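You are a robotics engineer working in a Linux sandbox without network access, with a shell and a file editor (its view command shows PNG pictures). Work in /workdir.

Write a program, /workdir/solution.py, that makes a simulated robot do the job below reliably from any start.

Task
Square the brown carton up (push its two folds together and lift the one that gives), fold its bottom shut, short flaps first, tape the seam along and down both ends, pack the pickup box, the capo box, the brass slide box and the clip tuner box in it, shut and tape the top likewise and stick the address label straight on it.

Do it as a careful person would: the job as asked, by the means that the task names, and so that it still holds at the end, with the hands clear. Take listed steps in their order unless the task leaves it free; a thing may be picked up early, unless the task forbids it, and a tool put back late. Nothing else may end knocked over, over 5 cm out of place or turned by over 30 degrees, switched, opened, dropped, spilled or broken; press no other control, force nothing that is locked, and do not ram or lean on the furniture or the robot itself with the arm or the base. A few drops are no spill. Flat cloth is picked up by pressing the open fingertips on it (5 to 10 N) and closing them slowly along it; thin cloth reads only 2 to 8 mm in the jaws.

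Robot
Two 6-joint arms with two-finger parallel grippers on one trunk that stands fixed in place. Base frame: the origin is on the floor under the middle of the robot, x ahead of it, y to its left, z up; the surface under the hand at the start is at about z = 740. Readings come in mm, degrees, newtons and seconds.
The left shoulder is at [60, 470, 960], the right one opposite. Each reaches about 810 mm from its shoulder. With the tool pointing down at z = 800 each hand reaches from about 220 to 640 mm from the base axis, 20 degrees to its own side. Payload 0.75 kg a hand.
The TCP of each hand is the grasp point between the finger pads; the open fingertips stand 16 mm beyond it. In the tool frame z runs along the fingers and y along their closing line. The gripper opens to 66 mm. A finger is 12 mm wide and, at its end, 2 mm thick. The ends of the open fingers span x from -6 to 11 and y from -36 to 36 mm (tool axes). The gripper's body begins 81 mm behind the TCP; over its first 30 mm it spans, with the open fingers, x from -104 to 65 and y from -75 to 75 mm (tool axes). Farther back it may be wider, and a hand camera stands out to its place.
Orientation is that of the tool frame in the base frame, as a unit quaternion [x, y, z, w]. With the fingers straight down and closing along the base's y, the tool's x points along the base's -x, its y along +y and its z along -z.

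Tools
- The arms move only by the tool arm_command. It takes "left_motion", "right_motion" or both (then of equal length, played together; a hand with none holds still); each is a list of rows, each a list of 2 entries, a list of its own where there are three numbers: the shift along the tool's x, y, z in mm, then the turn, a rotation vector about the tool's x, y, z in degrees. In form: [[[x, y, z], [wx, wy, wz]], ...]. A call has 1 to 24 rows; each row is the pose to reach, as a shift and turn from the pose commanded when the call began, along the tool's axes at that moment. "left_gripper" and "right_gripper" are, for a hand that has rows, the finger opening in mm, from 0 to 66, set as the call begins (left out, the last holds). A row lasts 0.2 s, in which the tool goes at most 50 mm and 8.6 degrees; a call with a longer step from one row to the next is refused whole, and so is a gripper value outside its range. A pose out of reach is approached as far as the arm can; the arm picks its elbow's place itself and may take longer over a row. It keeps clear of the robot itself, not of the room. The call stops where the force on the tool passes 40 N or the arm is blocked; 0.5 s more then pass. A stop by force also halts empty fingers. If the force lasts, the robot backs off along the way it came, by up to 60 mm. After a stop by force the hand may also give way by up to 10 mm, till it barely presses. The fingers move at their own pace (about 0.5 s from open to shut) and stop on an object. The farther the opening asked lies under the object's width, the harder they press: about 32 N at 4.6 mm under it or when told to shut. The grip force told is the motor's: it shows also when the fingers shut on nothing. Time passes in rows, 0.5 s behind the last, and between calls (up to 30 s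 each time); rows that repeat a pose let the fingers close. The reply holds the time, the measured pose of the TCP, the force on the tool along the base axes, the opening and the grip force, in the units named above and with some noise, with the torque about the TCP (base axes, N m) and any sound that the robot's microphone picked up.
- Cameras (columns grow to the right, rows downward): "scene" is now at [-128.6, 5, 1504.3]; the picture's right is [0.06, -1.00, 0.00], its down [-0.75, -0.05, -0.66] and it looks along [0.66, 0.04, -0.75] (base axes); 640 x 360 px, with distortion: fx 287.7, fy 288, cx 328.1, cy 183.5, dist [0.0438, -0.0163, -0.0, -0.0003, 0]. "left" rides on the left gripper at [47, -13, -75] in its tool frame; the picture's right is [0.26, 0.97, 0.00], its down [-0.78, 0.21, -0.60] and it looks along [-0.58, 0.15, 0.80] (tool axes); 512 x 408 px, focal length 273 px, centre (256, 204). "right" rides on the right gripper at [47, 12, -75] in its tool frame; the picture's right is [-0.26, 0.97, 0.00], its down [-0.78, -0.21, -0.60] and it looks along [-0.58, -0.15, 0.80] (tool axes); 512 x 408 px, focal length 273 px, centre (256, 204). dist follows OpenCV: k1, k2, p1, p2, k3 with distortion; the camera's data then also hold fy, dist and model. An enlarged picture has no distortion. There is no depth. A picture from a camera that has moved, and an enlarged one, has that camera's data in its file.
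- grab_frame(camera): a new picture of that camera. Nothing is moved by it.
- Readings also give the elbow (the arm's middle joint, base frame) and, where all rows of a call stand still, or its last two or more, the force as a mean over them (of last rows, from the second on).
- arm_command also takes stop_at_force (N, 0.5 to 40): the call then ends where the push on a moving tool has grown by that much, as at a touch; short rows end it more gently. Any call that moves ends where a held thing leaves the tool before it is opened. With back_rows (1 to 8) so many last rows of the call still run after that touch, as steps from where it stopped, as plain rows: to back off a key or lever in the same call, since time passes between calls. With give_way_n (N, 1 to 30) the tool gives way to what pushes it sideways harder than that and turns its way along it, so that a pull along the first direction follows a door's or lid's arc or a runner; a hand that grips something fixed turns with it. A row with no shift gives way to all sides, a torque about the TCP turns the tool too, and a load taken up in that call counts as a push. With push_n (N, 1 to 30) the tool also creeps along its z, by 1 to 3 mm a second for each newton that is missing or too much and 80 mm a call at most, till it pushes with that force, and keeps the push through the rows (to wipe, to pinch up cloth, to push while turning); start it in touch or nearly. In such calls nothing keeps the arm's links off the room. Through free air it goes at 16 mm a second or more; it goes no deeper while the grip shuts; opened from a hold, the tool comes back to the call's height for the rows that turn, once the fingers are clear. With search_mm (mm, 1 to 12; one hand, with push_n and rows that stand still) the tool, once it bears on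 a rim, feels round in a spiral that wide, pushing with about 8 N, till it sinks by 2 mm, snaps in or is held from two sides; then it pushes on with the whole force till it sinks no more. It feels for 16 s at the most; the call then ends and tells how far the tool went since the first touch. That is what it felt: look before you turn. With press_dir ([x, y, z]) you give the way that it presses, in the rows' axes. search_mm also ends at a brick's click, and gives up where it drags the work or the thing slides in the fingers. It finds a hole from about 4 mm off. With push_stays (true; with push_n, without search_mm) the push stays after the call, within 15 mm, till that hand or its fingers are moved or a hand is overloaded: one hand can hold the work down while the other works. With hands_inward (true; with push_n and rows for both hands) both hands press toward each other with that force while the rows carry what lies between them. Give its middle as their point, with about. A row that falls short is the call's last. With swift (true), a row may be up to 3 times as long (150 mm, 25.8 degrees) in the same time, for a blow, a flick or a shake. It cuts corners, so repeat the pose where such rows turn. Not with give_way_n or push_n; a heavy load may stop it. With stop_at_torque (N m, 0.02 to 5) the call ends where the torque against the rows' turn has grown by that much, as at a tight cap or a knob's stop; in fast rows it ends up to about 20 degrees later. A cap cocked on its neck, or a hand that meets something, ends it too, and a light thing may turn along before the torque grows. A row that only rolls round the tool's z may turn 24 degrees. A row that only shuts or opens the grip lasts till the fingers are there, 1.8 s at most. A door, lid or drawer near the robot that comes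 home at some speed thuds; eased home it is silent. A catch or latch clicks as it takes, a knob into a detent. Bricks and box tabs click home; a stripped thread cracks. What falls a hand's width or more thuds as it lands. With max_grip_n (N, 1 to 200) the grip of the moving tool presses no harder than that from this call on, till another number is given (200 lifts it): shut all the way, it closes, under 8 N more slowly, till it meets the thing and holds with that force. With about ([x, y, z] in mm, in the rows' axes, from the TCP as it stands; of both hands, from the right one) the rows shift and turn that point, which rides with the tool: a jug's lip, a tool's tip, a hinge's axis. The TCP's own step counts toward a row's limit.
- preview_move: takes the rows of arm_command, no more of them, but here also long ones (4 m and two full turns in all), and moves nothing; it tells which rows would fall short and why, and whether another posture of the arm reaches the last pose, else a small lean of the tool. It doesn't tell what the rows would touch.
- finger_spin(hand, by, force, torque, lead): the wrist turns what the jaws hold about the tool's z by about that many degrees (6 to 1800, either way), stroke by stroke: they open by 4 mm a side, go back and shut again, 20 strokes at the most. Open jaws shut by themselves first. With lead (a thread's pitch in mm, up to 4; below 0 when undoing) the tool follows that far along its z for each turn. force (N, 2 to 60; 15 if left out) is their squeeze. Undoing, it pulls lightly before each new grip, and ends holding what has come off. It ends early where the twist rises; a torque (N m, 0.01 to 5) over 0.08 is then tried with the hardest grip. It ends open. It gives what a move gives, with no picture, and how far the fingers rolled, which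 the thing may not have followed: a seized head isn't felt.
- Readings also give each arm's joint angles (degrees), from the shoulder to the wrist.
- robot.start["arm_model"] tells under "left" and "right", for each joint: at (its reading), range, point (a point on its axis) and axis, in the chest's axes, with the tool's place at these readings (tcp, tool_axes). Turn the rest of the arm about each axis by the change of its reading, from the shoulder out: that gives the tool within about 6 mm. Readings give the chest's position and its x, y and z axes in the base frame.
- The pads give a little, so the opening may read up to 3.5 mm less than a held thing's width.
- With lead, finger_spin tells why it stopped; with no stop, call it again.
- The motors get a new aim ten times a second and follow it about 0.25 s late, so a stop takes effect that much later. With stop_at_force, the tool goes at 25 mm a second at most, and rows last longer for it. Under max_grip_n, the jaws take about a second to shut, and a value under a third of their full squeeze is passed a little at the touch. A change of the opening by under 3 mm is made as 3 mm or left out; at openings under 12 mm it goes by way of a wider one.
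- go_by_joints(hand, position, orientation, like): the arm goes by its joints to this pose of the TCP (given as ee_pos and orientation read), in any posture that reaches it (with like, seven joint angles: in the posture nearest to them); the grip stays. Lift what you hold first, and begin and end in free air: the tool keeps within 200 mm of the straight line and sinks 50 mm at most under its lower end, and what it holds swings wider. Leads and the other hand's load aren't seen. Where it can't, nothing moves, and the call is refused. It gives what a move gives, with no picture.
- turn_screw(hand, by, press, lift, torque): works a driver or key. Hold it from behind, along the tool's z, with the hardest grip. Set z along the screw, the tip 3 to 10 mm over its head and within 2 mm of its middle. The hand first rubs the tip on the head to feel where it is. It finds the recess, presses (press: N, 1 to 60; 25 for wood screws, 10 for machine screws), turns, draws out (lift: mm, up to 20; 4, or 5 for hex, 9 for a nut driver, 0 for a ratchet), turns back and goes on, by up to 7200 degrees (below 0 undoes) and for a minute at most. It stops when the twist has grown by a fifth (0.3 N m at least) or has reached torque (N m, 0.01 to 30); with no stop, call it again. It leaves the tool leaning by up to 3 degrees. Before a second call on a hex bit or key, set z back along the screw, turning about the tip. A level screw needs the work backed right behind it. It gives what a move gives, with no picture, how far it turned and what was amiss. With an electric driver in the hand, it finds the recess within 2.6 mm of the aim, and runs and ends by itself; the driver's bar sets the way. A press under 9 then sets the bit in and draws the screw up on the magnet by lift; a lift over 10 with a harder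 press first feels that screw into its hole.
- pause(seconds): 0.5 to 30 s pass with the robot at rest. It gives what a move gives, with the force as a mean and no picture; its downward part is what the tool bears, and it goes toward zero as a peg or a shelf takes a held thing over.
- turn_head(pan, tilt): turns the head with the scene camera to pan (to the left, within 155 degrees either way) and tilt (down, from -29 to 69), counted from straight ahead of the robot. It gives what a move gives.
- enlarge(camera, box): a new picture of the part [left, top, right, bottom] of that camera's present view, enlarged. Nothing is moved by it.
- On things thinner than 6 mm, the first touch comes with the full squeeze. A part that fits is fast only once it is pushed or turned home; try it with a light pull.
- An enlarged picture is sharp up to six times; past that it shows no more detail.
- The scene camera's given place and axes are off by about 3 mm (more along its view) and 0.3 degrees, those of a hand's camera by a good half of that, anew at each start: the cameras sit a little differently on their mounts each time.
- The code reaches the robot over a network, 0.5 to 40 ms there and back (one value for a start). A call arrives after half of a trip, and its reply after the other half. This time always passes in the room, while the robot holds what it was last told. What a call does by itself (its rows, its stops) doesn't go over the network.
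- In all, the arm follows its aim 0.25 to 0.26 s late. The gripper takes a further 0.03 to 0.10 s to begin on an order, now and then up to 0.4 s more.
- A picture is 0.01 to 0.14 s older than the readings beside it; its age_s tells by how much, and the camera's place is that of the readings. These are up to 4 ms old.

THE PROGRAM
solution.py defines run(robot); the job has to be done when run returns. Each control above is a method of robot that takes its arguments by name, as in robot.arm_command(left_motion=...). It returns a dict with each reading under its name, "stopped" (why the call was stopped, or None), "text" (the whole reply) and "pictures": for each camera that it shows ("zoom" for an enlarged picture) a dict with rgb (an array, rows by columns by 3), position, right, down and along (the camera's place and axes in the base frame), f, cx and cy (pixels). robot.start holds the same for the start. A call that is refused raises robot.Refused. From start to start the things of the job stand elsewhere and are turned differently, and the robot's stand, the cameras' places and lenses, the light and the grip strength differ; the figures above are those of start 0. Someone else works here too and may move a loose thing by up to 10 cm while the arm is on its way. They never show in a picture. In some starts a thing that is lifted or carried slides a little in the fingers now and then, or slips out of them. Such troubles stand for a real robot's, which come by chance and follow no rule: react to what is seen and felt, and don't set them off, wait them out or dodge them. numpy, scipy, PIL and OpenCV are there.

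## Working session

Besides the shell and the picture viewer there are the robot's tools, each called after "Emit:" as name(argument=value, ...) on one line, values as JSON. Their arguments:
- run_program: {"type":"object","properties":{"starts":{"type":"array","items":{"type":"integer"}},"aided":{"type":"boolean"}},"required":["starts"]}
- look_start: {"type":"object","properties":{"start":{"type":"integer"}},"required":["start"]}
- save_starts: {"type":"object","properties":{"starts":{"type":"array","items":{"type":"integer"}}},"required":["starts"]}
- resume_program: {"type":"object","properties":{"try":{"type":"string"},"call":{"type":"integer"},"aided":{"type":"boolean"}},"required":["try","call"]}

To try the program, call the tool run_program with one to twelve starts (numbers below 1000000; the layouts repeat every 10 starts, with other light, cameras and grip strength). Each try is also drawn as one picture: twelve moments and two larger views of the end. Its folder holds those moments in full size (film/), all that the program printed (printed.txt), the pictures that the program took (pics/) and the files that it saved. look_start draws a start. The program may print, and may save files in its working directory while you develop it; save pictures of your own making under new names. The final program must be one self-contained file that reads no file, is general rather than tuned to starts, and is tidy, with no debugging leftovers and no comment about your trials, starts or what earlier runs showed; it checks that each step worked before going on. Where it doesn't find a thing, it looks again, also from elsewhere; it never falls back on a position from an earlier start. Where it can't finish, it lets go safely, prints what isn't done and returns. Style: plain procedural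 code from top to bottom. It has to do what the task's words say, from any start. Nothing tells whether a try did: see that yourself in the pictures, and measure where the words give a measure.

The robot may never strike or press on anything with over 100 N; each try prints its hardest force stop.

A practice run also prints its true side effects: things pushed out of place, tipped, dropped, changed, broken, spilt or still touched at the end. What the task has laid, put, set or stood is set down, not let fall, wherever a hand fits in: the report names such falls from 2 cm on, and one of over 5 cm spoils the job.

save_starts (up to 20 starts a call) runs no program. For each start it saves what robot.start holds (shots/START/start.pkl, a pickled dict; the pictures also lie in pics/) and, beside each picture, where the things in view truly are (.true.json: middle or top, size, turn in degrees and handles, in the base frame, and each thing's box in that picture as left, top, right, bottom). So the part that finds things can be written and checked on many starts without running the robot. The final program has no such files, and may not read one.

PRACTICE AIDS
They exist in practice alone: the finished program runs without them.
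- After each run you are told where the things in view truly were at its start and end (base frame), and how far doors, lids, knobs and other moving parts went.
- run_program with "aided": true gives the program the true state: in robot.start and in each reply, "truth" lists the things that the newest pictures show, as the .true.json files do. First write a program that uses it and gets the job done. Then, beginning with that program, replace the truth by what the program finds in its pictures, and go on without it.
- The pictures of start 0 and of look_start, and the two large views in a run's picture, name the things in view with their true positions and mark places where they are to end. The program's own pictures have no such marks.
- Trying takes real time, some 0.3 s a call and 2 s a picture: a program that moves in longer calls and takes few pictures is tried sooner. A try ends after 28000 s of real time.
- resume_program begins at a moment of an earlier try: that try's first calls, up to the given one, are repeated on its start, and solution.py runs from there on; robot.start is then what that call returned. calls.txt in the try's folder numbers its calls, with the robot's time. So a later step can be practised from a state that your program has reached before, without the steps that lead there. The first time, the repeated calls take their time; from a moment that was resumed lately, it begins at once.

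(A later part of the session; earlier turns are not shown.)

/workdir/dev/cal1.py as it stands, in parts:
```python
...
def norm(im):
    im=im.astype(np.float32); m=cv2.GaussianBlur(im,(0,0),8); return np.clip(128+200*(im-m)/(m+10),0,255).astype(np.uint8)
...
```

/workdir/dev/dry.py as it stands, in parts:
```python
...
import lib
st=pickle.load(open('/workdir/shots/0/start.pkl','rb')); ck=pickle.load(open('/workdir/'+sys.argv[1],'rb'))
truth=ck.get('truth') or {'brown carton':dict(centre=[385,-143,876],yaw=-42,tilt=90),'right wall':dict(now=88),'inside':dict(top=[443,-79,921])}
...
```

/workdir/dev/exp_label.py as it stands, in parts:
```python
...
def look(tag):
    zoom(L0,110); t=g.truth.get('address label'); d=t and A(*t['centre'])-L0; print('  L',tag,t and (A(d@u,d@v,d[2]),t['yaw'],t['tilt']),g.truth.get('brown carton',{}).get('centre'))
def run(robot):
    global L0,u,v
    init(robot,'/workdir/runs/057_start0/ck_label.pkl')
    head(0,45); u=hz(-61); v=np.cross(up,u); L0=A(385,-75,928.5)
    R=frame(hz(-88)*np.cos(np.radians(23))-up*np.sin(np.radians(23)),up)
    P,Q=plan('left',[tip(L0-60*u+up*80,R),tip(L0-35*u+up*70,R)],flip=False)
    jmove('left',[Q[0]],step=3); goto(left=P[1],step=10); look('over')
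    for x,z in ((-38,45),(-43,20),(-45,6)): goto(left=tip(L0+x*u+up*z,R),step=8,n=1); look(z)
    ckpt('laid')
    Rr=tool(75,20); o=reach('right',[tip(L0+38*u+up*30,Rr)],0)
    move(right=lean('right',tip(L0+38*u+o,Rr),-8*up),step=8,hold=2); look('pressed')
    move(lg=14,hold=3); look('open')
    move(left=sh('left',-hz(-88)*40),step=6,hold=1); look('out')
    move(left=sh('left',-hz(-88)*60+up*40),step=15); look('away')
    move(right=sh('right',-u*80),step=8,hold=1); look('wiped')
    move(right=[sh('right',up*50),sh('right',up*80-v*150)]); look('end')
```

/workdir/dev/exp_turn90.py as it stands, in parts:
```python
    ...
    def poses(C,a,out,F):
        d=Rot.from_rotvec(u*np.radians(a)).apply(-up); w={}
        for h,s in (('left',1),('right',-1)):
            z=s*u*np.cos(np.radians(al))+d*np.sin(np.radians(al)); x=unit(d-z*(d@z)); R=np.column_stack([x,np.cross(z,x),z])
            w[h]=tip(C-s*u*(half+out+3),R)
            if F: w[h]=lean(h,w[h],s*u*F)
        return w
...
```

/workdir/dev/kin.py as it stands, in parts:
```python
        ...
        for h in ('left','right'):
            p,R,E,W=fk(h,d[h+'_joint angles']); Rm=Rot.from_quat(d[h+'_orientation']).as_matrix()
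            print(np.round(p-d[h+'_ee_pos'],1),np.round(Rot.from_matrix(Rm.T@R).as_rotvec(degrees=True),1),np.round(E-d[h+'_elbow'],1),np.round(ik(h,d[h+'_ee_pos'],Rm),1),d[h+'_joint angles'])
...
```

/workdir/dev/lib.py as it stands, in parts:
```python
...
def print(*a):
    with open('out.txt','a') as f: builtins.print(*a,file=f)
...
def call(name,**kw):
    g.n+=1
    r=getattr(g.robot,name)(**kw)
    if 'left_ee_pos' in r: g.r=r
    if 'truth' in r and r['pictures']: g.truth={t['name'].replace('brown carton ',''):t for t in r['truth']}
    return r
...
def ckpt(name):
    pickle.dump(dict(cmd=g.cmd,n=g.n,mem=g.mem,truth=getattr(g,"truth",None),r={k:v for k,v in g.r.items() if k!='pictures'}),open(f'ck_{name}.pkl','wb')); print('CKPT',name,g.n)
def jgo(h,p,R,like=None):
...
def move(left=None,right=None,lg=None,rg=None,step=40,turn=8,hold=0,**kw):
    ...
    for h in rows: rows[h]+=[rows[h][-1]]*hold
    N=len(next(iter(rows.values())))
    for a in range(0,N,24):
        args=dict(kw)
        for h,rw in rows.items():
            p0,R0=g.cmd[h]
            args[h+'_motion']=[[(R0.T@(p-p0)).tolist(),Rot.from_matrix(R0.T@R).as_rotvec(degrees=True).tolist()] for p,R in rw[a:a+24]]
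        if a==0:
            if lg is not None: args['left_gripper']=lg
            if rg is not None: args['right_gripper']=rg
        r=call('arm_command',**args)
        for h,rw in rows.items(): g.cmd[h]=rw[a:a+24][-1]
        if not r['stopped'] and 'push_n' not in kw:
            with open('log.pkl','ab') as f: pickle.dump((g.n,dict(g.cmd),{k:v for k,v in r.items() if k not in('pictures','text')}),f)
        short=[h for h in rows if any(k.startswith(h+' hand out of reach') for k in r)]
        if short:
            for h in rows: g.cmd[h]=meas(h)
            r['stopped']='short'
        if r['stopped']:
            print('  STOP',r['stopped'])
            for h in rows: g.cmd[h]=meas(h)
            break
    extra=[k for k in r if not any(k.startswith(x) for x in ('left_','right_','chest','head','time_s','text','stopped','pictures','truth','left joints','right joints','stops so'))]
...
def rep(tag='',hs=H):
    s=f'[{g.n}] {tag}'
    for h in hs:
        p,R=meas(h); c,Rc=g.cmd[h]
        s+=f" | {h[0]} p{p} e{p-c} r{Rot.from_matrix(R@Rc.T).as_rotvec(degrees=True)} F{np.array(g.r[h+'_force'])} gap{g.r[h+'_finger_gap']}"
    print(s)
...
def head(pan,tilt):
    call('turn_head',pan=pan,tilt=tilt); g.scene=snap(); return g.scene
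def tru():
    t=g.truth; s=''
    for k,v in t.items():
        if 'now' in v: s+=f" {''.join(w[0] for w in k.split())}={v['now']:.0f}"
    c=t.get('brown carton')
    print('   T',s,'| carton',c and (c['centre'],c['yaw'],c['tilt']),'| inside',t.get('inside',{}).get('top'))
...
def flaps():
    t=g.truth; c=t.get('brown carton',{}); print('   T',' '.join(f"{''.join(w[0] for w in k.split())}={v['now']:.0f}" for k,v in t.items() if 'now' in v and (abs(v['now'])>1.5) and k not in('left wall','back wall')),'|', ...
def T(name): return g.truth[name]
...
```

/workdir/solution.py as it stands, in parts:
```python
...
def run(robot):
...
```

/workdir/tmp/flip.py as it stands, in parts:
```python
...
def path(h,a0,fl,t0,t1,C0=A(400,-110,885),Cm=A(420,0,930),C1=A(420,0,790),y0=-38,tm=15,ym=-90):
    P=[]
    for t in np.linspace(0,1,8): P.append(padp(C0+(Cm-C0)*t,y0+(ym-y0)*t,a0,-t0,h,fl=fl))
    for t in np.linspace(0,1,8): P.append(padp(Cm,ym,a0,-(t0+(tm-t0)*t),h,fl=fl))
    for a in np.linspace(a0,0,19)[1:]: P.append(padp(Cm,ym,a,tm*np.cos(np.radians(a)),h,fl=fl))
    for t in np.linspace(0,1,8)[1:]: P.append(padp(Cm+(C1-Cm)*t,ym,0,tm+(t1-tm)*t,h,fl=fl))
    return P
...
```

```bash
mkdir -p /workdir/src; cd /workdir; cat > src/10_base.py <<'EOF'
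"""Set up the flat carton, pack the four boxes in it, tape it shut and label it.

Lengths are in mm, angles in degrees, forces in N. Poses are 4 x 4 matrices in the base frame.
"""
from types import SimpleNamespace

import cv2
import numpy as np
from scipy.optimize import least_squares, minimize
from scipy.spatial.transform import Rotation

HANDS = ("left", "right")
SIDE = {"left": 1, "right": -1}
TABLE = 740.0
X, Y, UP = np.eye(3)
TIP = np.array([0.0, 0.0, 16.0])

# What the program knows about the robot and the room; filled in by run().
S = SimpleNamespace()


class Failed(Exception):
    """A step could not be done."""


def need(condition, what):
    if not condition:
        raise Failed(what)


# ---------------------------------------------------------------- geometry

def vec(*values):
    return np.array(values, float)


def unit(v):
    return v / np.linalg.norm(v)


def sin(angle):
    return np.sin(np.radians(angle))


def cos(angle):
    return np.cos(np.radians(angle))


def wrap(angle, period=360):
    return (angle + period / 2) % period - period / 2


def heading(angle):
    return vec(cos(angle), sin(angle), 0)


def bearing(v):
    return np.degrees(np.arctan2(v[1], v[0]))


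def turn(axis, angle=1.0):
    """Rotation about a unit axis by an angle, or by a rotation vector alone."""
    return cv2.Rodrigues(np.radians(axis * angle))[0]


def turn_vector(rotation):
    return Rotation.from_matrix(rotation).as_rotvec(degrees=True)


def pose(position, rotation=np.eye(3)):
    result = np.eye(4)
    result[:3, :3], result[:3, 3] = rotation, position
    return result


def place(frame, points):
    return np.asarray(points, float) @ frame[:3, :3].T + frame[:3, 3]


def inverse(frame):
    return pose(-frame[:3, 3] @ frame[:3, :3], frame[:3, :3].T)


def shifted(frame, shift):
    return pose(frame[:3, 3] + shift, frame[:3, :3])


def flat_pose(x, y, yaw, z=TABLE):
    return pose((x, y, z), turn(UP, yaw))


def axes(along, closing):
    """Tool axes from the direction of the fingers and, roughly, their closing line."""
    z = unit(along)
    y = unit(closing - z * (closing @ z))
    return np.column_stack([np.cross(y, z), y, z])


def pointing(yaw, pitch=0.0):
    """Tool axes with the fingers swung up from straight down toward the bearing yaw."""
    return axes(heading(yaw) * sin(pitch) - UP * cos(pitch), heading(yaw + 90))


def tip_at(point, rotation):
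    return pose(point - rotation @ TIP, rotation)


# ---------------------------------------------------------------- model of the arms

UPPER_ARM, FOREARM, WRIST, CRANK = 305.9, 300.0, 199.7, 11.22
LIMITS = vec([-175, -104, 2, -175, -105, -175], [175, 70, 178, 175, 126, 175])
STIFFNESS = vec(80, 250, 250, 60, 100, 20)          # N m per radian
FRICTION = vec(0.28, 0.1, 0.21, 0.09, 0.1, 0.36)    # degrees of lag without load
READ_JOINTS = [0, 1, 3, 4, 5, 6]


def shoulder(hand):
    return vec(60, 470 * SIDE[hand], 960)


def chain(hand, joints):
    """The tool's pose, and each joint's axis and a point on it."""
    s = -SIDE[hand]
    waist = turn(UP, s * joints[0])
    forearm = waist @ turn(Y, joints[1] + joints[2])
    rolled = forearm @ turn(UP, s * joints[3])
    tool = rolled @ turn(Y, joints[4]) @ turn(UP, s * joints[5])
    root = shoulder(hand)
    elbow = root + waist @ turn(Y, joints[1] + CRANK)[:, 2] * UPPER_ARM
    wrist = elbow + forearm[:, 2] * FOREARM
    lines = np.array([s * UP, waist[:, 1], waist[:, 1], s * forearm[:, 2], rolled[:, 1], s * tool[:, 2]])
    return pose(wrist + tool[:, 2] * WRIST, tool), lines, np.array([root, root, elbow, wrist, wrist, wrist])


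def tool_pose(hand, joints):
    return chain(hand, joints)[0]


def joints_for(hand, goal, near=None):
    """Joint angles for a pose: those nearest to near, else with the wrist bent down. None if too far."""
    s = -SIDE[hand]
    wrist = place(goal, -WRIST * UP) - shoulder(hand)
    reach = np.linalg.norm(wrist)
    if not 60 < reach < UPPER_ARM + FOREARM - 3:
        return None
    waist, drop = bearing(wrist), np.degrees(np.arccos(wrist[2] / reach))
    a, b = (np.degrees(np.arccos((m * m + reach * reach - n * n) / (2 * m * reach)))
            for m, n in ((UPPER_ARM, FOREARM), (FOREARM, UPPER_ARM)))
    rest = (turn(UP, waist) @ turn(Y, drop + b)).T @ goal[:3, :3]
    down = vec(s * waist, drop - a - CRANK, a + b + CRANK, s * bearing(rest[:, 2]),
               np.degrees(np.arccos(np.clip(rest[2, 2], -1, 1))), s * bearing((-rest[2, 0], rest[2, 1])))
    if near is None:
        return down
    options = [near + wrap(q - near) for q in (down, down * vec(1, 1, 1, 1, -1, 1) + vec(0, 0, 0, 180, 0, 180))]
    return min(options, key=lambda q: np.abs(q - near).sum())


def joint_margin(hand, joints):
    """How many degrees a posture is from the joint limits and from a straight wrist or elbow."""
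    if joints is None:
        return -99.0
    read = joints - S.offset[hand]
    return min((read - LIMITS[0]).min(), (LIMITS[1] - read).min(), abs(read[4]) - 5, read[2] - 20)


def path_joints(hand, poses):
    """The first posture for a sequence of poses, and the smallest joint margin along it."""
    first = joints = joints_for(hand, poses[0])
    margin = joint_margin(hand, joints)
    for goal in poses[1:]:
        if joints is not None:
            joints = joints_for(hand, goal, joints)
            margin = min(margin, joint_margin(hand, joints))
    return first, margin


def spring_lead(hand, joints, force):
    """How far each joint has to be led to bear its load and the force, and its friction lag."""
    tool, lines, points = chain(hand, joints)

    def torque(point, pull):
        return (lines * np.cross(point - points, pull)).sum(1) / 1000

    own = (torque(points[2], 3.65 * UP) * vec(1, 1, 0, 0, 0, 0) + torque(points[3], 3.74 * UP)
           + torque(place(tool, (-10, 0, 100 - WRIST)), 4.86 * UP))
    weight, middle = S.load[hand]
    extra = torque(place(tool, middle), weight * UP) + torque(place(tool, S.contact[hand]), force)
    return np.degrees((own + extra) / STIFFNESS), FRICTION + 0.275 * np.degrees(np.abs(2 * own + extra) / STIFFNESS)


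# ---------------------------------------------------------------- keeping clear

def hand_points(gap):
    """Points on the outline of the fingers and the gripper's body, in the tool frame."""
    points = [(x, s * (gap / 2 + 2 + 0.4 * back), 16 - back) for s in (1, -1) for back in (0, 12, 25, 45, 65, 86)
              for x in (-4 - 0.36 * back, 7 + 0.21 * back)]
    points += [(x, y, z) for x in (-20, 20) for y in (-75, -38, 0, 38, 75) for z in (-70, -97)]
    points += [(x, y, z) for x, z in ((62, -72), (65, -110), (-60, -88), (-108, -90), (-110, -135), (30, -200),
                                      (-35, -200)) for y in (-30, 0, 30)]
    return np.array(points, float)


def block(frame, size):
    """An obstacle: a box of that size standing on the frame's origin."""
    return frame, np.asarray(size, float)


def clearance(points, blocks):
    """The smallest distance of the points from the blocks, below zero inside one."""
    least = 999.0
    for frame, size in blocks:
        out = np.abs(place(inverse(frame), points) - UP * size / 2) - size / 2
        least = min(least, (np.linalg.norm(np.maximum(out, 0), axis=1) + np.minimum(out.max(1), 0)).min())
    return least


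def arm_points(hand, joints):
    tool, _, points = chain(hand, joints)
    forearm = np.linspace(points[2], points[3], 7) - 35 * UP
    return np.vstack([place(tool, np.vstack([hand_points(S.gap[hand]), S.held[hand]])), forearm])


def other(hand):
    return HANDS[hand == "left"]


def room_for(hand, postures):
    """The smallest clearance of the arm in these postures from the room and from the other arm."""
    points = np.vstack([arm_points(hand, joints) for joints in postures])
    partner = arm_points(other(hand), S.joints[other(hand)])
    apart = np.linalg.norm(points[:, None] - partner, axis=2).min()
    return min(clearance(points, S.blocks.values()), apart - 35)


# ---------------------------------------------------------------- moving

def read_joints(hand):
    return np.array(S.reading[hand + "_joint angles"])[READ_JOINTS]


def actual(hand):
    """Where the tool truly is."""
    joints = read_joints(hand)
    read = pose(S.reading[hand + "_ee_pos"], Rotation.from_quat(S.reading[hand + "_orientation"]).as_matrix())
    return tool_pose(hand, joints + S.offset[hand]) @ inverse(tool_pose(hand, joints)) @ read


def aim(hand):
    """Where the tool is meant to be."""
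    return tool_pose(hand, S.joints[hand])


def gap_of(hand):
    return S.reading[hand + "_finger_gap"]


def anchor_command(hand):
    """Give the arm an absolute command where it stands, since rows are only relative to the last one."""
    joints = read_joints(hand)
    S.joints[hand], S.force[hand], S.way[hand] = joints + S.offset[hand], np.zeros(3), np.zeros(6)
    S.sent[hand] = tool_pose(hand, joints + spring_lead(hand, S.joints[hand], np.zeros(3))[0])
    S.reading = S.robot.go_by_joints(hand=hand, position=S.sent[hand][:3, 3].tolist(),
                                     orientation=Rotation.from_matrix(S.sent[hand][:3, :3]).as_quat().tolist(),
                                     like=np.insert(joints, 2, 0).tolist())
    S.adrift.discard(hand)


def commands_for(hand, steps):
    """The poses to command so that the soft arm truly follows these (joints, force) steps."""
    last = S.joints[hand] + spring_lead(hand, S.joints[hand], S.force[hand])[0]
    commands = []
    for joints, force in steps:
        lead, lag = spring_lead(hand, joints, force)
        S.way[hand] = np.clip(S.way[hand] + (joints + lead - last) / 0.15, -1, 1)
        last = joints + lead
        commands.append(tool_pose(hand, np.clip(last - S.offset[hand] + S.way[hand] * lag, *LIMITS)))
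    return commands


def play(steps, grips, options):
    """Send equally long lists of (joints, force) steps. Returns why they were stopped, or None."""
    commands = {hand: commands_for(hand, steps[hand]) for hand in steps}
    for start in range(0, len(next(iter(steps.values()))), 24):
        request = dict(options)
        for hand in steps:
            rows = [inverse(S.sent[hand]) @ command for command in commands[hand][start:start + 24]]
            request[hand + "_motion"] = [[row[:3, 3].tolist(), turn_vector(row[:3, :3]).tolist()] for row in rows]
            if hand in grips:
                request[hand + "_gripper"] = S.gap[hand] = float(grips[hand])
        S.reading = S.robot.arm_command(**request)
        S.heard += S.reading.get("heard") or ""
        stopped = S.reading["stopped"] or next((key for key in S.reading if "out of reach" in key), None)
        for hand in steps:
            S.joints[hand], S.force[hand] = steps[hand][start:start + 24][-1]
            S.sent[hand] = commands[hand][start:start + 24][-1]
            if stopped:
                S.joints[hand] = read_joints(hand) + S.offset[hand]
                S.sent[hand] = tool_pose(hand, read_joints(hand) + spring_lead(hand, S.joints[hand], S.force[hand])[0])
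                S.adrift.add(hand)
        if stopped:
            return stopped
    return None


def move(left=None, right=None, step=25.0, swing=6.0, hold=0, grips=None, **options):
    """Move along straight lines through waypoints, each a pose or a pair of pose and force to exert.

    step and swing are the most mm and degrees per row. Returns why the move was stopped, or None.
    """
    grips = grips or {}
    ways = {hand: way for hand, way in zip(HANDS, (left, right)) if way is not None or hand in grips}
    for hand, way in ways.items():
        way = [(aim(hand), S.force[hand])] + ([] if way is None else way if isinstance(way, list) else [way])
        ways[hand] = [point if isinstance(point, tuple) else (point, np.zeros(3)) for point in way]
    steps = {hand: [] for hand in ways}
    for index in range(max(2, *map(len, ways.values())) - 1):
        legs = {hand: (way[min(index, len(way) - 1)], way[min(index + 1, len(way) - 1)]) for hand, way in ways.items()}
        spins = {hand: turn_vector(b[0][:3, :3] @ a[0][:3, :3].T) for hand, (a, b) in legs.items()}
        count = max(max(np.linalg.norm(b[0][:3, 3] - a[0][:3, 3]) / step, np.linalg.norm(spins[hand]) / swing,
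                        np.linalg.norm(b[1] - a[1]) / 3, 1) for hand, (a, b) in legs.items())
        for hand, (a, b) in legs.items():
            for t in np.linspace(0, 1, int(np.ceil(count)) + 1)[1:]:
                goal = pose(a[0][:3, 3] * (1 - t) + b[0][:3, 3] * t, turn(spins[hand], t) @ a[0][:3, :3])
                joints = joints_for(hand, goal, steps[hand][-1][0] if steps[hand] else S.joints[hand])
                need(joints is not None, f"the {hand} hand cannot reach far enough")
                steps[hand].append((joints, a[1] * (1 - t) + b[1] * t))
    return play({hand: rows + rows[-1:] * hold for hand, rows in steps.items()}, grips, options)


def grip(hand, gap, **options):
    move(grips={hand: gap}, hold=3, **options)


def nudge(hand, *shifts, **options):
    """Shift the tool, without force, through these offsets from where it is meant to be."""
    return move(**{hand: [shifted(aim(hand), shift) for shift in shifts]}, **options)


def sweep(hand, start, end, pace):
    """Postures on the straight line in joint space, close enough together to be rows."""
    coarse = [tool_pose(hand, joints) for joints in np.linspace(start, end, 9)]
    changes = [inverse(a) @ b for a, b in zip(coarse, coarse[1:])]
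    count = 8 * max(max(np.linalg.norm(c[:3, 3]) / 36, np.linalg.norm(turn_vector(c[:3, :3])) / 6.5) for c in changes)
    count = int(np.ceil(max(count, np.abs(end - start).max() / 9, 1e-3) / pace))
    return list(np.linspace(start, end, count + 1)[1:])


def raised(hand, joints, height):
    """The posture with the tool that much higher, drawn in toward the shoulder as far as need be."""
    tool = tool_pose(hand, joints)
    inward = unit((shoulder(hand) - place(tool, -WRIST * UP)) * vec(1, 1, 0))
    for pull in range(0, height + 1, 20):
        higher = joints_for(hand, shifted(tool, UP * height + inward * pull), joints)
        if higher is not None and higher[2] > 30:
            return np.r_[higher[:3], higher[3:] if joint_margin(hand, higher) > 2 else joints[3:]]
    return joints


def travel(hand, goal, gap=None, pace=1.0):
    """Take the arm through free air to a pose or a posture, as high over the things as it has to."""
    end = joints_for(hand, goal) if goal.ndim == 2 else goal
    need(joint_margin(hand, end) > 0, f"the {hand} hand cannot take the pose that it needs")
    if hand in S.adrift:
        anchor_command(hand)
    start = S.joints[hand]
    enough = min(30, room_for(hand, [start]) - 2, room_for(hand, [end]) - 2)
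    routes = []
    for first, last in ((0, 0), (0, 70), (70, 0), (70, 70), (0, 180), (180, 0), (70, 180), (180, 70), (180, 180),
                        (300, 300)):
        stops = [start, raised(hand, start, first), raised(hand, end, last), end]
        route = [joints for a, b in zip(stops, stops[1:]) for joints in sweep(hand, a, b, pace)]
        routes.append((room_for(hand, route), route))
        if routes[-1][0] >= enough:
            break
    room, route = max(routes, key=lambda entry: entry[0])
    need(room >= min(enough, 5), f"there is no free way for the {hand} hand")
    stopped = play({hand: [(joints, np.zeros(3)) for joints in route]}, {} if gap is None else {hand: gap}, {})
    if stopped and np.abs(S.joints[hand] - start).max() > 5:
        return travel(hand, end, pace=pace)
    need(not stopped, f"the {hand} arm was stopped on its way: {stopped}")


def park(*hands):
    """Take hands out of the head camera's view of the table."""
    for hand in hands:
        travel(hand, pose((270, 500 * SIDE[hand], 1100), pointing(0)))

EOF
cat > src/20_cam.py <<'EOF'

# ---------------------------------------------------------------- cameras

def as_view(picture, correction=np.eye(4)):
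    rotation = Rotation.from_matrix(np.column_stack([picture[k] for k in ("right", "down", "along")])).as_matrix()
    return SimpleNamespace(rgb=np.asarray(picture["rgb"]), frame=correction @ pose(picture["position"], rotation),
                           f=picture["f"], centre=vec(picture["cx"], picture["cy"]) - 0.5)


def project(view, points):
    local = place(inverse(view.frame), points)
    return view.centre + view.f * local[..., :2] / np.maximum(local[..., 2:], 1)


def on_plane(view, pixels, point, normal=UP):
    """Where the rays through the pixels meet a plane."""
    flat = (np.asarray(pixels, float) - view.centre) / view.f
    rays = flat @ view.frame[:3, :2].T + view.frame[:3, 2]
    origin = view.frame[:3, 3]
    return origin + rays * ((point - origin) @ normal / (rays @ normal))[..., None]


def look(point, width, height=None):
    """An enlarged picture from the head camera that shows so many mm around a point."""
    depth = place(inverse(S.head.frame), point)[2]
    half = vec(width, height or width * 0.75) * S.head.f / depth / 2
    size = np.array(S.head.rgb.shape[1::-1])
    half = np.minimum(half, size / 2)
    middle = np.clip(project(S.head, point), half, size - half)
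    reply = S.robot.enlarge(camera="scene", box=[int(v) for v in np.r_[middle - half, middle + half]])
    return as_view(reply["pictures"]["zoom"], S.head_error)


def hand_look(hand):
    """A picture from a hand's camera, with the place where that camera truly is."""
    joints = read_joints(hand)
    correction = tool_pose(hand, joints + S.offset[hand]) @ S.mount_error[hand] @ inverse(tool_pose(hand, joints))
    return as_view(S.robot.grab_frame(camera=hand)["pictures"][hand], correction)


def grey(view):
    return cv2.cvtColor(view.rgb, cv2.COLOR_RGB2GRAY)


def local_contrast(image):
    mean = cv2.GaussianBlur(image.astype(np.float32), (0, 0), 8)
    return np.clip(128 + 200 * (image - mean) / (mean + 10), 0, 255).astype(np.uint8)


# ---------------------------------------------------------------- calibration

# Places and rolls of a hand's camera, on its own side, from which it looks at the leaflet.
STATIONS = (((430, 50, 1000), 135), ((430, 330, 1100), 180), ((430, 330, 1100), 90), ((300, 100, 1150), 0),
            ((430, 50, 1000), -45), ((300, 300, 980), -45), ((330, 0, 1080), 180))


def find_leaflet():
    """The middle of the leaflet: the densest patch of print behind the work."""
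    view = look(vec(730, 0, 860), 1000, 480)
    corners = cv2.goodFeaturesToTrack(local_contrast(grey(view)), 400, 0.05, 3)[:, 0]
    points = on_plane(view, corners, UP * 870)
    near = np.linalg.norm(points[:, None] - points, axis=2) < 220
    return np.median(points[near[near.sum(1).argmax()]], axis=0)


def match_print(reference, view):
    """Pixels of the same flat print in two pictures, or None."""
    first, second = grey(reference), grey(view)
    sift = cv2.SIFT_create(2000, contrastThreshold=0.02)
    (keys_a, marks_a), (keys_b, marks_b) = sift.detectAndCompute(first, None), sift.detectAndCompute(second, None)
    pairs = [m for m, n in cv2.BFMatcher().knnMatch(marks_b, marks_a, k=2) if m.distance < 0.8 * n.distance]
    here = np.float32([keys_a[m.trainIdx].pt for m in pairs])
    there = np.float32([keys_b[m.queryIdx].pt for m in pairs])
    corners = cv2.goodFeaturesToTrack(first, 400, 0.03, 6)[:, 0]
    for tolerance in (2.0, 0.6, 0.6):
        mapping, fits = cv2.findHomography(here, there, cv2.RANSAC, tolerance) if len(here) >= 15 else (None, None)
        if mapping is None or fits.sum() < 15:
            return None
        result = here[fits[:, 0] > 0], there[fits[:, 0] > 0]
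        warped = cv2.warpPerspective(second, mapping, first.shape[::-1], flags=cv2.WARP_INVERSE_MAP | cv2.INTER_CUBIC)
        moved, found, error = cv2.calcOpticalFlowPyrLK(local_contrast(cv2.GaussianBlur(first, (0, 0), 0.9)),
                                                       local_contrast(warped), corners, None, maxLevel=1)
        good = (found[:, 0] > 0) & (error[:, 0] < 15)
        here, there = corners[good], cv2.perspectiveTransform(moved[None], mapping)[0][good]
    return result if len(result[0]) >= 30 else None


def fit_errors(reference, middle, shots):
    """The head camera's error, the leaflet's plane and each arm's joint offsets and camera error."""
    spread = np.r_[3, 3, 3, 0.3, 0.3, 0.3, 30, 5, 100, [2, 1, 1, 4, 4, 4, 2, 2, 2, 0.2, 0.2, 0.2] * 2]

    def unpack(values):
        x = values * spread
        eye = pose(reference.frame[:3, 3])
        normal = turn(UP, x[6]) @ turn(Y, 30 + x[7]) @ -X
        arms = dict(zip(HANDS, x[9:].reshape(2, 12)))
        return (eye @ pose(x[:3], turn(x[3:6])) @ inverse(eye), (middle + normal * x[8], normal),
                {hand: y[:6] for hand, y in arms.items()},
                {hand: pose(y[6:9], turn(y[9:])) for hand, y in arms.items()})

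    def misfit(values):
        head_error, plane, offset, mount = unpack(values)
        seen = SimpleNamespace(**{**vars(reference), "frame": head_error @ reference.frame})
        errors = [values]
        for hand, joints, view, here, there in shots:
            frame = tool_pose(hand, joints + offset[hand]) @ mount[hand] @ inverse(tool_pose(hand, joints)) @ view.frame
            pixels = project(SimpleNamespace(**{**vars(view), "frame": frame}), on_plane(seen, here, *plane))
            errors.append((pixels - there).ravel() * 6 / np.sqrt(len(here)))
        return np.concatenate(errors)

    values = least_squares(misfit, least_squares(misfit, np.zeros(33)).x, loss="soft_l1").x
    return unpack(values), np.linalg.norm(misfit(values)[33:]) / 6 / np.sqrt(len(shots))


def calibrate():
    """Find how far the arms truly are from their readings, by what their cameras see of the leaflet."""
    S.blocks["things"] = block(flat_pose(600, 0, 0), (900, 1400, 90))
    park(*HANDS)
    S.robot.turn_head(pan=0, tilt=45)
    S.head = as_view(S.robot.grab_frame(camera="scene")["pictures"]["scene"])
    for _ in range(3):
        middle = find_leaflet()
        S.blocks["leaflet"] = block(flat_pose(middle[0] + 20, middle[1], 0), (260, 480, 270))
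        reference = look(middle, 560, 420)
        shots = []
        for hand in HANDS:
            for (x, y, z), roll in STATIONS:
                eye = vec(min(x, middle[0] - 290), y * SIDE[hand] + middle[1] / 2, z)
                camera = pose(eye, axes(middle - eye, -UP) @ turn(UP, roll * SIDE[hand]))
                joints = joints_for(hand, camera @ inverse(S.mount[hand]))
                if joint_margin(hand, joints) > 3 and room_for(hand, [joints]) > 20:
                    travel(hand, joints, gap=66)
                    view = hand_look(hand)
                    matched = match_print(reference, view)
                    if matched:
                        shots.append((hand, read_joints(hand), view, *matched))
            park(hand)
        if all(sum(shot[0] == hand for shot in shots) >= 4 for hand in HANDS):
            (head_error, plane, offset, mount_error), error = fit_errors(reference, middle, shots)
            if error < 1.5:
                break
    else:
        raise Failed("the arms could not be calibrated on the leaflet")
    S.head_error, S.mount_error = head_error, mount_error
    for hand in HANDS:
        S.joints[hand], S.offset[hand] = S.joints[hand] + offset[hand], offset[hand]
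    reference.frame = head_error @ reference.frame
    printed = on_plane(reference, np.vstack([shot[3] for shot in shots]), *plane)
    foot = printed.mean(0) - axes(plane[1], UP)[:, 1] * (printed.mean(0)[2] - TABLE) / axes(plane[1], UP)[2, 1]
    S.leaflet = flat_pose(*foot[:2], bearing(-plane[1]))
    del S.blocks["things"]

EOF
cat > src/90_run.py <<'EOF'

# ---------------------------------------------------------------- the job

def begin(robot):
    S.robot, S.reading, S.heard, S.adrift = robot, robot.start, "", set(HANDS)
    S.head_error = np.eye(4)
    S.blocks = {"table": block(flat_pose(600, 0, 0, TABLE - 200), (1200, 2400, 200)),
                "stand": block(flat_pose(0, 0, 0, 633), (360, 1400, 200))}
    for name in ("offset", "joints", "force", "way", "sent", "gap", "load", "contact", "held", "mount", "mount_error"):
        setattr(S, name, {})
    for hand in HANDS:
        S.offset[hand], S.mount_error[hand], S.gap[hand] = np.zeros(6), np.eye(4), gap_of(hand)
        S.load[hand], S.contact[hand], S.held[hand] = (0.0, TIP), TIP, np.zeros((0, 3))
        S.mount[hand] = inverse(actual(hand)) @ as_view(robot.start["pictures"][hand]).frame
        anchor_command(hand)
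EOF
cat > dev/harness.py <<'EOF'
"""dev harness: loads src/*.py as one module P, wraps the robot, checkpoints"""
import sys,os,glob,pickle,types,builtins,traceback,time
import numpy as np, cv2
np.set_printoptions(precision=1,suppress=True,linewidth=170)
def source(): return ''.join(open(f).read() for f in sorted(glob.glob('/workdir/src/*.py')))
def load():
    m=types.ModuleType('prog'); sys.modules['prog']=m; src=source(); fn=f'/tmp/prog_{os.getpid()}.py'; open(fn,'w').write(src)
    exec(compile(src,fn,'exec'),m.__dict__); return m
P=load(); S=P.S
def out(*a):
    with open('out.txt','a') as f: builtins.print(*a,file=f)
P.print=out
class D: n=0; truth={}; last={}; pics=[]; tag=''
class Proxy:
    def __init__(s,r): s._r=r; s.start=r.start; s.Refused=r.Refused
    def __getattr__(s,name):
        def f(**k):
            D.n+=1
            r=getattr(s._r,name)(**k)
            if r.get('stopped'): out(f'  [{D.n}] STOP',r['stopped'])
            for key in r:
                if 'out of reach' in key or key=='heard': out(f'  [{D.n}]',key,':',r[key])
            if 'truth' in r and r['pictures']:
                D.last={t['name'].replace('brown carton ',''):t for t in r['truth']}; D.truth.update(D.last)
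            if r['pictures']:
                with open('views.pkl','ab') as fh: pickle.dump(dict(n=D.n,tag=D.tag,truth=D.last if 'truth' in r else None,pic={k:{a:b for a,b in v.items() if a!='rgb'} for k,v in r['pictures'].items()},head_error=getattr(S,'head_error',None),joints=dict(getattr(S,'joints',{}))),fh)
            return r
        return f
def ckpt(name):
    d={k:v for k,v in vars(S).items() if k!='robot'}; d['reading']={k:v for k,v in d['reading'].items() if k!='pictures'}
    pickle.dump(dict(S=d,n=D.n,truth=D.truth),open(f'ck_{name}.pkl','wb')); out(f'CKPT {name} {D.n} t={S.reading["time_s"]}')
def restore(path,robot=None):
    d=pickle.load(open('/workdir/runs/'+path,'rb')); vars(S).update(d['S']); D.n=d['n']; D.truth=d['truth']; S.robot=robot
def main(robot,body,ck=None):
    robot=Proxy(robot)
    try:
        if ck: restore(ck,robot)
        else: P.begin(robot)
        body()
    except Exception: out(traceback.format_exc()[-900:])
def flaps():
    t=D.last; c=t.get('brown carton',{})
    out('   T',' '.join(f"{''.join(w[0] for w in k.split())}={v['now']:.0f}" for k,v in t.items() if 'now' in v and abs(v['now'])>1.5 and k not in('back wall',)),'|',c.get('centre'),c.get('yaw'),c.get('tilt'),*[v for k,v in t.items() if 'tape' in k and 'gun' not in k])
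def rep(tag='',hs=('left','right')):
    s=f'[{D.n}] {tag}'
    for h in hs:
        a,b=P.actual(h),P.aim(h); s+=f" | {h[0]} {a[:3,3]} e{a[:3,3]-b[:3,3]} r{P.turn_vector(a[:3,:3]@b[:3,:3].T)} gap{P.gap_of(h)}"
    out(s)
def views(run):
    """all pictures of a run as corrected views with truth"""
    from PIL import Image
    res=[]
    with open(f'/workdir/runs/{run}/views.pkl','rb') as f:
        while 1:
            try: d=pickle.load(f)
            except EOFError: return res
            for k,p in d['pic'].items():
                fn=f"/workdir/runs/{run}/pics/{d['n']:03d}_{k}.png"
                if not os.path.exists(fn): continue
                v=P.as_view(dict(p,rgb=np.array(Image.open(fn).convert('RGB'))),d['head_error'] if k in('zoom','scene') else np.eye(4))
                v.n,v.tag,v.truth,v.kind,v.joints=d['n'],d['tag'],d['truth'],k,d['joints']; res.append(v)
class Fake:
    """ideal robot for dry runs of motions"""
    class Refused(Exception): pass
    def __init__(s,start): s.start=start; s.r={k:v for k,v in start.items() if k!='truth'}; s.r['pictures']={}; s.rows=0
    def put(s,h,T):
        q0=np.array(s.r[h+'_joint angles'])[P.READ_JOINTS]; q=P.joints_for(h,T,q0)
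        assert q is not None,'fake: out of reach'
        if abs(q-q0).max()>30: builtins.print('!! jump',h,q0,q,D.n)
        if ((q<P.LIMITS[0]+.2)|(q>P.LIMITS[1]-.2)).any(): builtins.print('!! limit',h,q,D.n)
        s.r[h+'_joint angles']=np.insert(q,2,0).tolist(); s.r[h+'_ee_pos']=T[:3,3].tolist(); s.r[h+'_orientation']=P.Rotation.from_matrix(T[:3,:3]).as_quat().tolist()
    def arm_command(s,**k):
        for h in P.HANDS:
            last=S.sent[h]
            if h+'_gripper' in k: s.r[h+'_finger_gap']=k[h+'_gripper']
            for d,w in k.get(h+'_motion',[]):
                T=S.sent[h]@P.pose(d,P.turn(np.array(w))); c=P.inverse(last)@T; last=T; s.rows+=1
                if np.linalg.norm(c[:3,3])>50 or np.linalg.norm(P.turn_vector(c[:3,:3]))>8.6: builtins.print('!! row too long',h,D.n)
                s.put(h,T)
        return dict(s.r)
    def go_by_joints(s,hand,position,orientation,like): s.put(hand,P.pose(position,P.Rotation.from_quat(orientation).as_matrix())); return dict(s.r)
    def turn_head(s,**k): return dict(s.r)
    def pause(s,**k): return dict(s.r)
    def grab_frame(s,camera): return dict(s.r,pictures={camera:pickle.load(open('/workdir/shots/0/start.pkl','rb'))['pictures'][camera]})
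    def enlarge(s,**k): return dict(s.r,pictures={'zoom':s.grab_frame('scene')['pictures']['scene']})
EOF
cat > /tmp/t.py <<'EOF'
import sys; sys.path.insert(0,'/workdir/dev')
from harness import *
os.makedirs('/tmp/dry',exist_ok=True); os.chdir('/tmp/dry'); os.system('rm -f out.txt views.pkl')
for s,mid in ((0,(740,-104,870)),(1,(690,25,870)),(3,(850,100,870))):
    st=pickle.load(open(f'/workdir/shots/{s}/start.pkl','rb'))
    P.find_leaflet=lambda:P.vec(*mid); n=[]
    P.match_print=lambda a,b:n.append({h:S.joints[h].round() for h in P.HANDS})
    t=time.time(); F=Fake(st); main(F,P.calibrate); print(len(n)/3,F.rows/3,D.n,time.time()-t)
os.system('tail -3 out.txt')
EOF
python3 /tmp/t.py
```

```text
    raise Failed("the arms could not be calibrated on the leaflet")
prog.Failed: the arms could not be calibrated on the leaflet

9.0 289.3333333333333 81 0.9440412521362305
9.0 289.6666666666667 162 0.9399454593658447
9.0 289.3333333333333 243 0.9453222751617432
```

```bash
cd /workdir; cat > /tmp/t.py <<'EOF'
import sys; sys.path.insert(0,'/workdir/dev')
from harness import *
from prog import *
from builtins import print
os.chdir('/tmp/dry')
st=pickle.load(open(f'/workdir/shots/0/start.pkl','rb')); F=Fake(st); begin(F); S.blocks["things"] = block(flat_pose(600, 0, 0), (900, 1400, 90)); park(*HANDS)
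for p in [(430,50,1000),(430,330,1100),(300,100,1150),(300,300,980),(330,0,1080),(400,200,1020)]:
  for roll in range(-135,181,45):
    m=[]
    for mid in ((740,-104,870),(690,25,870),(850,100,870)):
      middle=vec(*mid); S.blocks["leaflet"] = block(flat_pose(middle[0] + 20, middle[1], 0), (260, 480, 270))
      for hand in HANDS:
        x,y,z=p; eye = vec(min(x, middle[0] - 290), y * SIDE[hand] + middle[1] / 2, z)
        camera = pose(eye, axes(middle - eye, -UP) @ turn(UP, roll * SIDE[hand])); q=joints_for(hand, camera @ inverse(S.mount[hand]))
        m.append((joint_margin(hand,q),room_for(hand,[q]) if q is not None else -99))
    m=np.array(m)
    if (m.min(1)>3).sum()>=5: print(p,roll,m.min(0),q.round())
EOF
python3 /tmp/t.py
```

```text
(430, 50, 1000) -45 [ 3.1 14.6] [  63.   67.   38. -104.   79.  -43.]
(430, 50, 1000) 45 [ 4.5 42.2] [  51.   43.   87. -165.   52.  -70.]
(430, 50, 1000) 135 [12.5 64. ] [48. 36. 68. -2. 26. 50.]
(430, 50, 1000) 180 [-99. -99.] [ 54.  52.  32. -25.  68.  29.]
(430, 330, 1100) -135 [ 35.9 106. ] [ 38.   3.  98. -34.  43. -31.]
(430, 330, 1100) -90 [ 19.1 120.5] [ 43.   1. 115. -95.  38.  -8.]
(430, 330, 1100) 0 [16.5 97.6] [ 22.  10. 128. 158.  65.  -0.]
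(430, 330, 1100) 45 [ 49.6 126.3] [ 11.  13. 116. 116.  68. -11.]
(430, 330, 1100) 90 [ 46.1 116.3] [  9.  13.  99.  79.  67. -18.]
(430, 330, 1100) 135 [ 48.4 111.4] [ 15.  11.  87.  45.  65. -26.]
(430, 330, 1100) 180 [ 51.3 102.4] [ 26.   7.  87.  10.  56. -34.]
(300, 100, 1150) -135 [-99. -99.] [ 69.  43.  24. -45. 107.  -8.]
(300, 100, 1150) -90 [ 26.4 201.2] [ 74.  39.  46. -70.  99. -33.]
(300, 100, 1150) -45 [ 34.9 167.8] [ 75.  29.  77. -93.  86. -49.]
(300, 100, 1150) 0 [ 51.9 148.9] [  71.   18.  101. -118.   67.  -67.]
(300, 100, 1150) 45 [ 22.2 191.1] [  62.    7.  112. -141.   36.  -88.]
(300, 100, 1150) 135 [ 40.7 209.4] [55. 10. 79. -1. 49. 56.]
(300, 100, 1150) 180 [ 22.8 200.4] [ 61.  26.  49. -19.  86.  29.]
(300, 300, 980) -135 [31.8 87.7] [ 60.   1. 128. -78.  46.  43.]
(300, 300, 980) -90 [30.1 65.5] [  67.   14.  131. -101.   73.   35.]
(300, 300, 980) 45 [23.6 24.1] [ 27.  25. 144. 149.  97. -55.]
(300, 300, 980) 90 [30.8 67.6] [ 20.   8. 141. 122.  63. -73.]
(300, 300, 980) 135 [23.9 93.9] [ 28.  -5. 135.  92.  29. -72.]
(300, 300, 980) 180 [ 10.1 102.4] [ 44.  -7. 129. -31.  16.  23.]
(330, 0, 1080) 0 [23.1 76.8] [  72.   47.   67. -113.   76.  -75.]
(330, 0, 1080) 45 [ 38.1 122.2] [  67.   32.   88. -129.   50.  -98.]
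(330, 0, 1080) 135 [ 34.2 159.6] [ 61.  30.  62. -20.  45.  79.]
(400, 200, 1020) -135 [42.4 74.5] [ 55.  22.  87. -55.  54.  10.]
(400, 200, 1020) -90 [42.2 81.1] [ 60.  28.  94. -90.  65.   5.]
(400, 200, 1020) -45 [38.2 34.6] [  57.   32.  106. -125.   75.   -5.]
(400, 200, 1020) 45 [16.6 62.1] [ 34.  26. 117. 158.  66. -45.]
(400, 200, 1020) 90 [36.8 39.4] [ 29.  18. 110. 117.  42. -49.]
(400, 200, 1020) 135 [23.1 71.8] [ 34.  15.  99.  50.  28. -19.]
(400, 200, 1020) 180 [31.4 76.8] [ 45.  17.  89. -15.  39.   9.]
```

```bash
cd /workdir; python3 - <<'EOF'
import re
s=open('src/20_cam.py').read()
a=s.index('STATIONS = '); b=s.index('def find_leaflet')
s=s[:a]+'''STATIONS = (((430, 50, 1000), 135), ((300, 100, 1150), 180), ((300, 100, 1150), 0), ((300, 300, 980), -90),
            ((430, 330, 1100), 180), ((430, 330, 1100), 90), ((300, 300, 980), 90))


'''+s[b:]
open('src/20_cam.py','w').write(s)
EOF
cat > solution.py <<'EOF'
import sys; sys.path.insert(0,'/workdir/dev')
from harness import *
from prog import *
def body():
    fe=P.fit_errors
    def spy(*a):
        pickle.dump(a,open('fit.pkl','wb')); t=time.time(); r=fe(*a); out(len(a[2]),[len(s[3]) for s in a[2]],'err',r[1],'time',time.time()-t); return r
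    P.fit_errors=spy
    calibrate(); out(S.offset,S.leaflet[:3,3],bearing(S.leaflet[:3,0])); ckpt('cal')
    D.tag='survey'; look(vec(480,0,750),1500,900)
    for y in (360,0,-360): look(vec(440,y,750),520,520)
    rep(); S.robot.turn_head(pan=150,tilt=-25)
def run(robot): main(robot,body)
EOF
```

```text
(no output)
```

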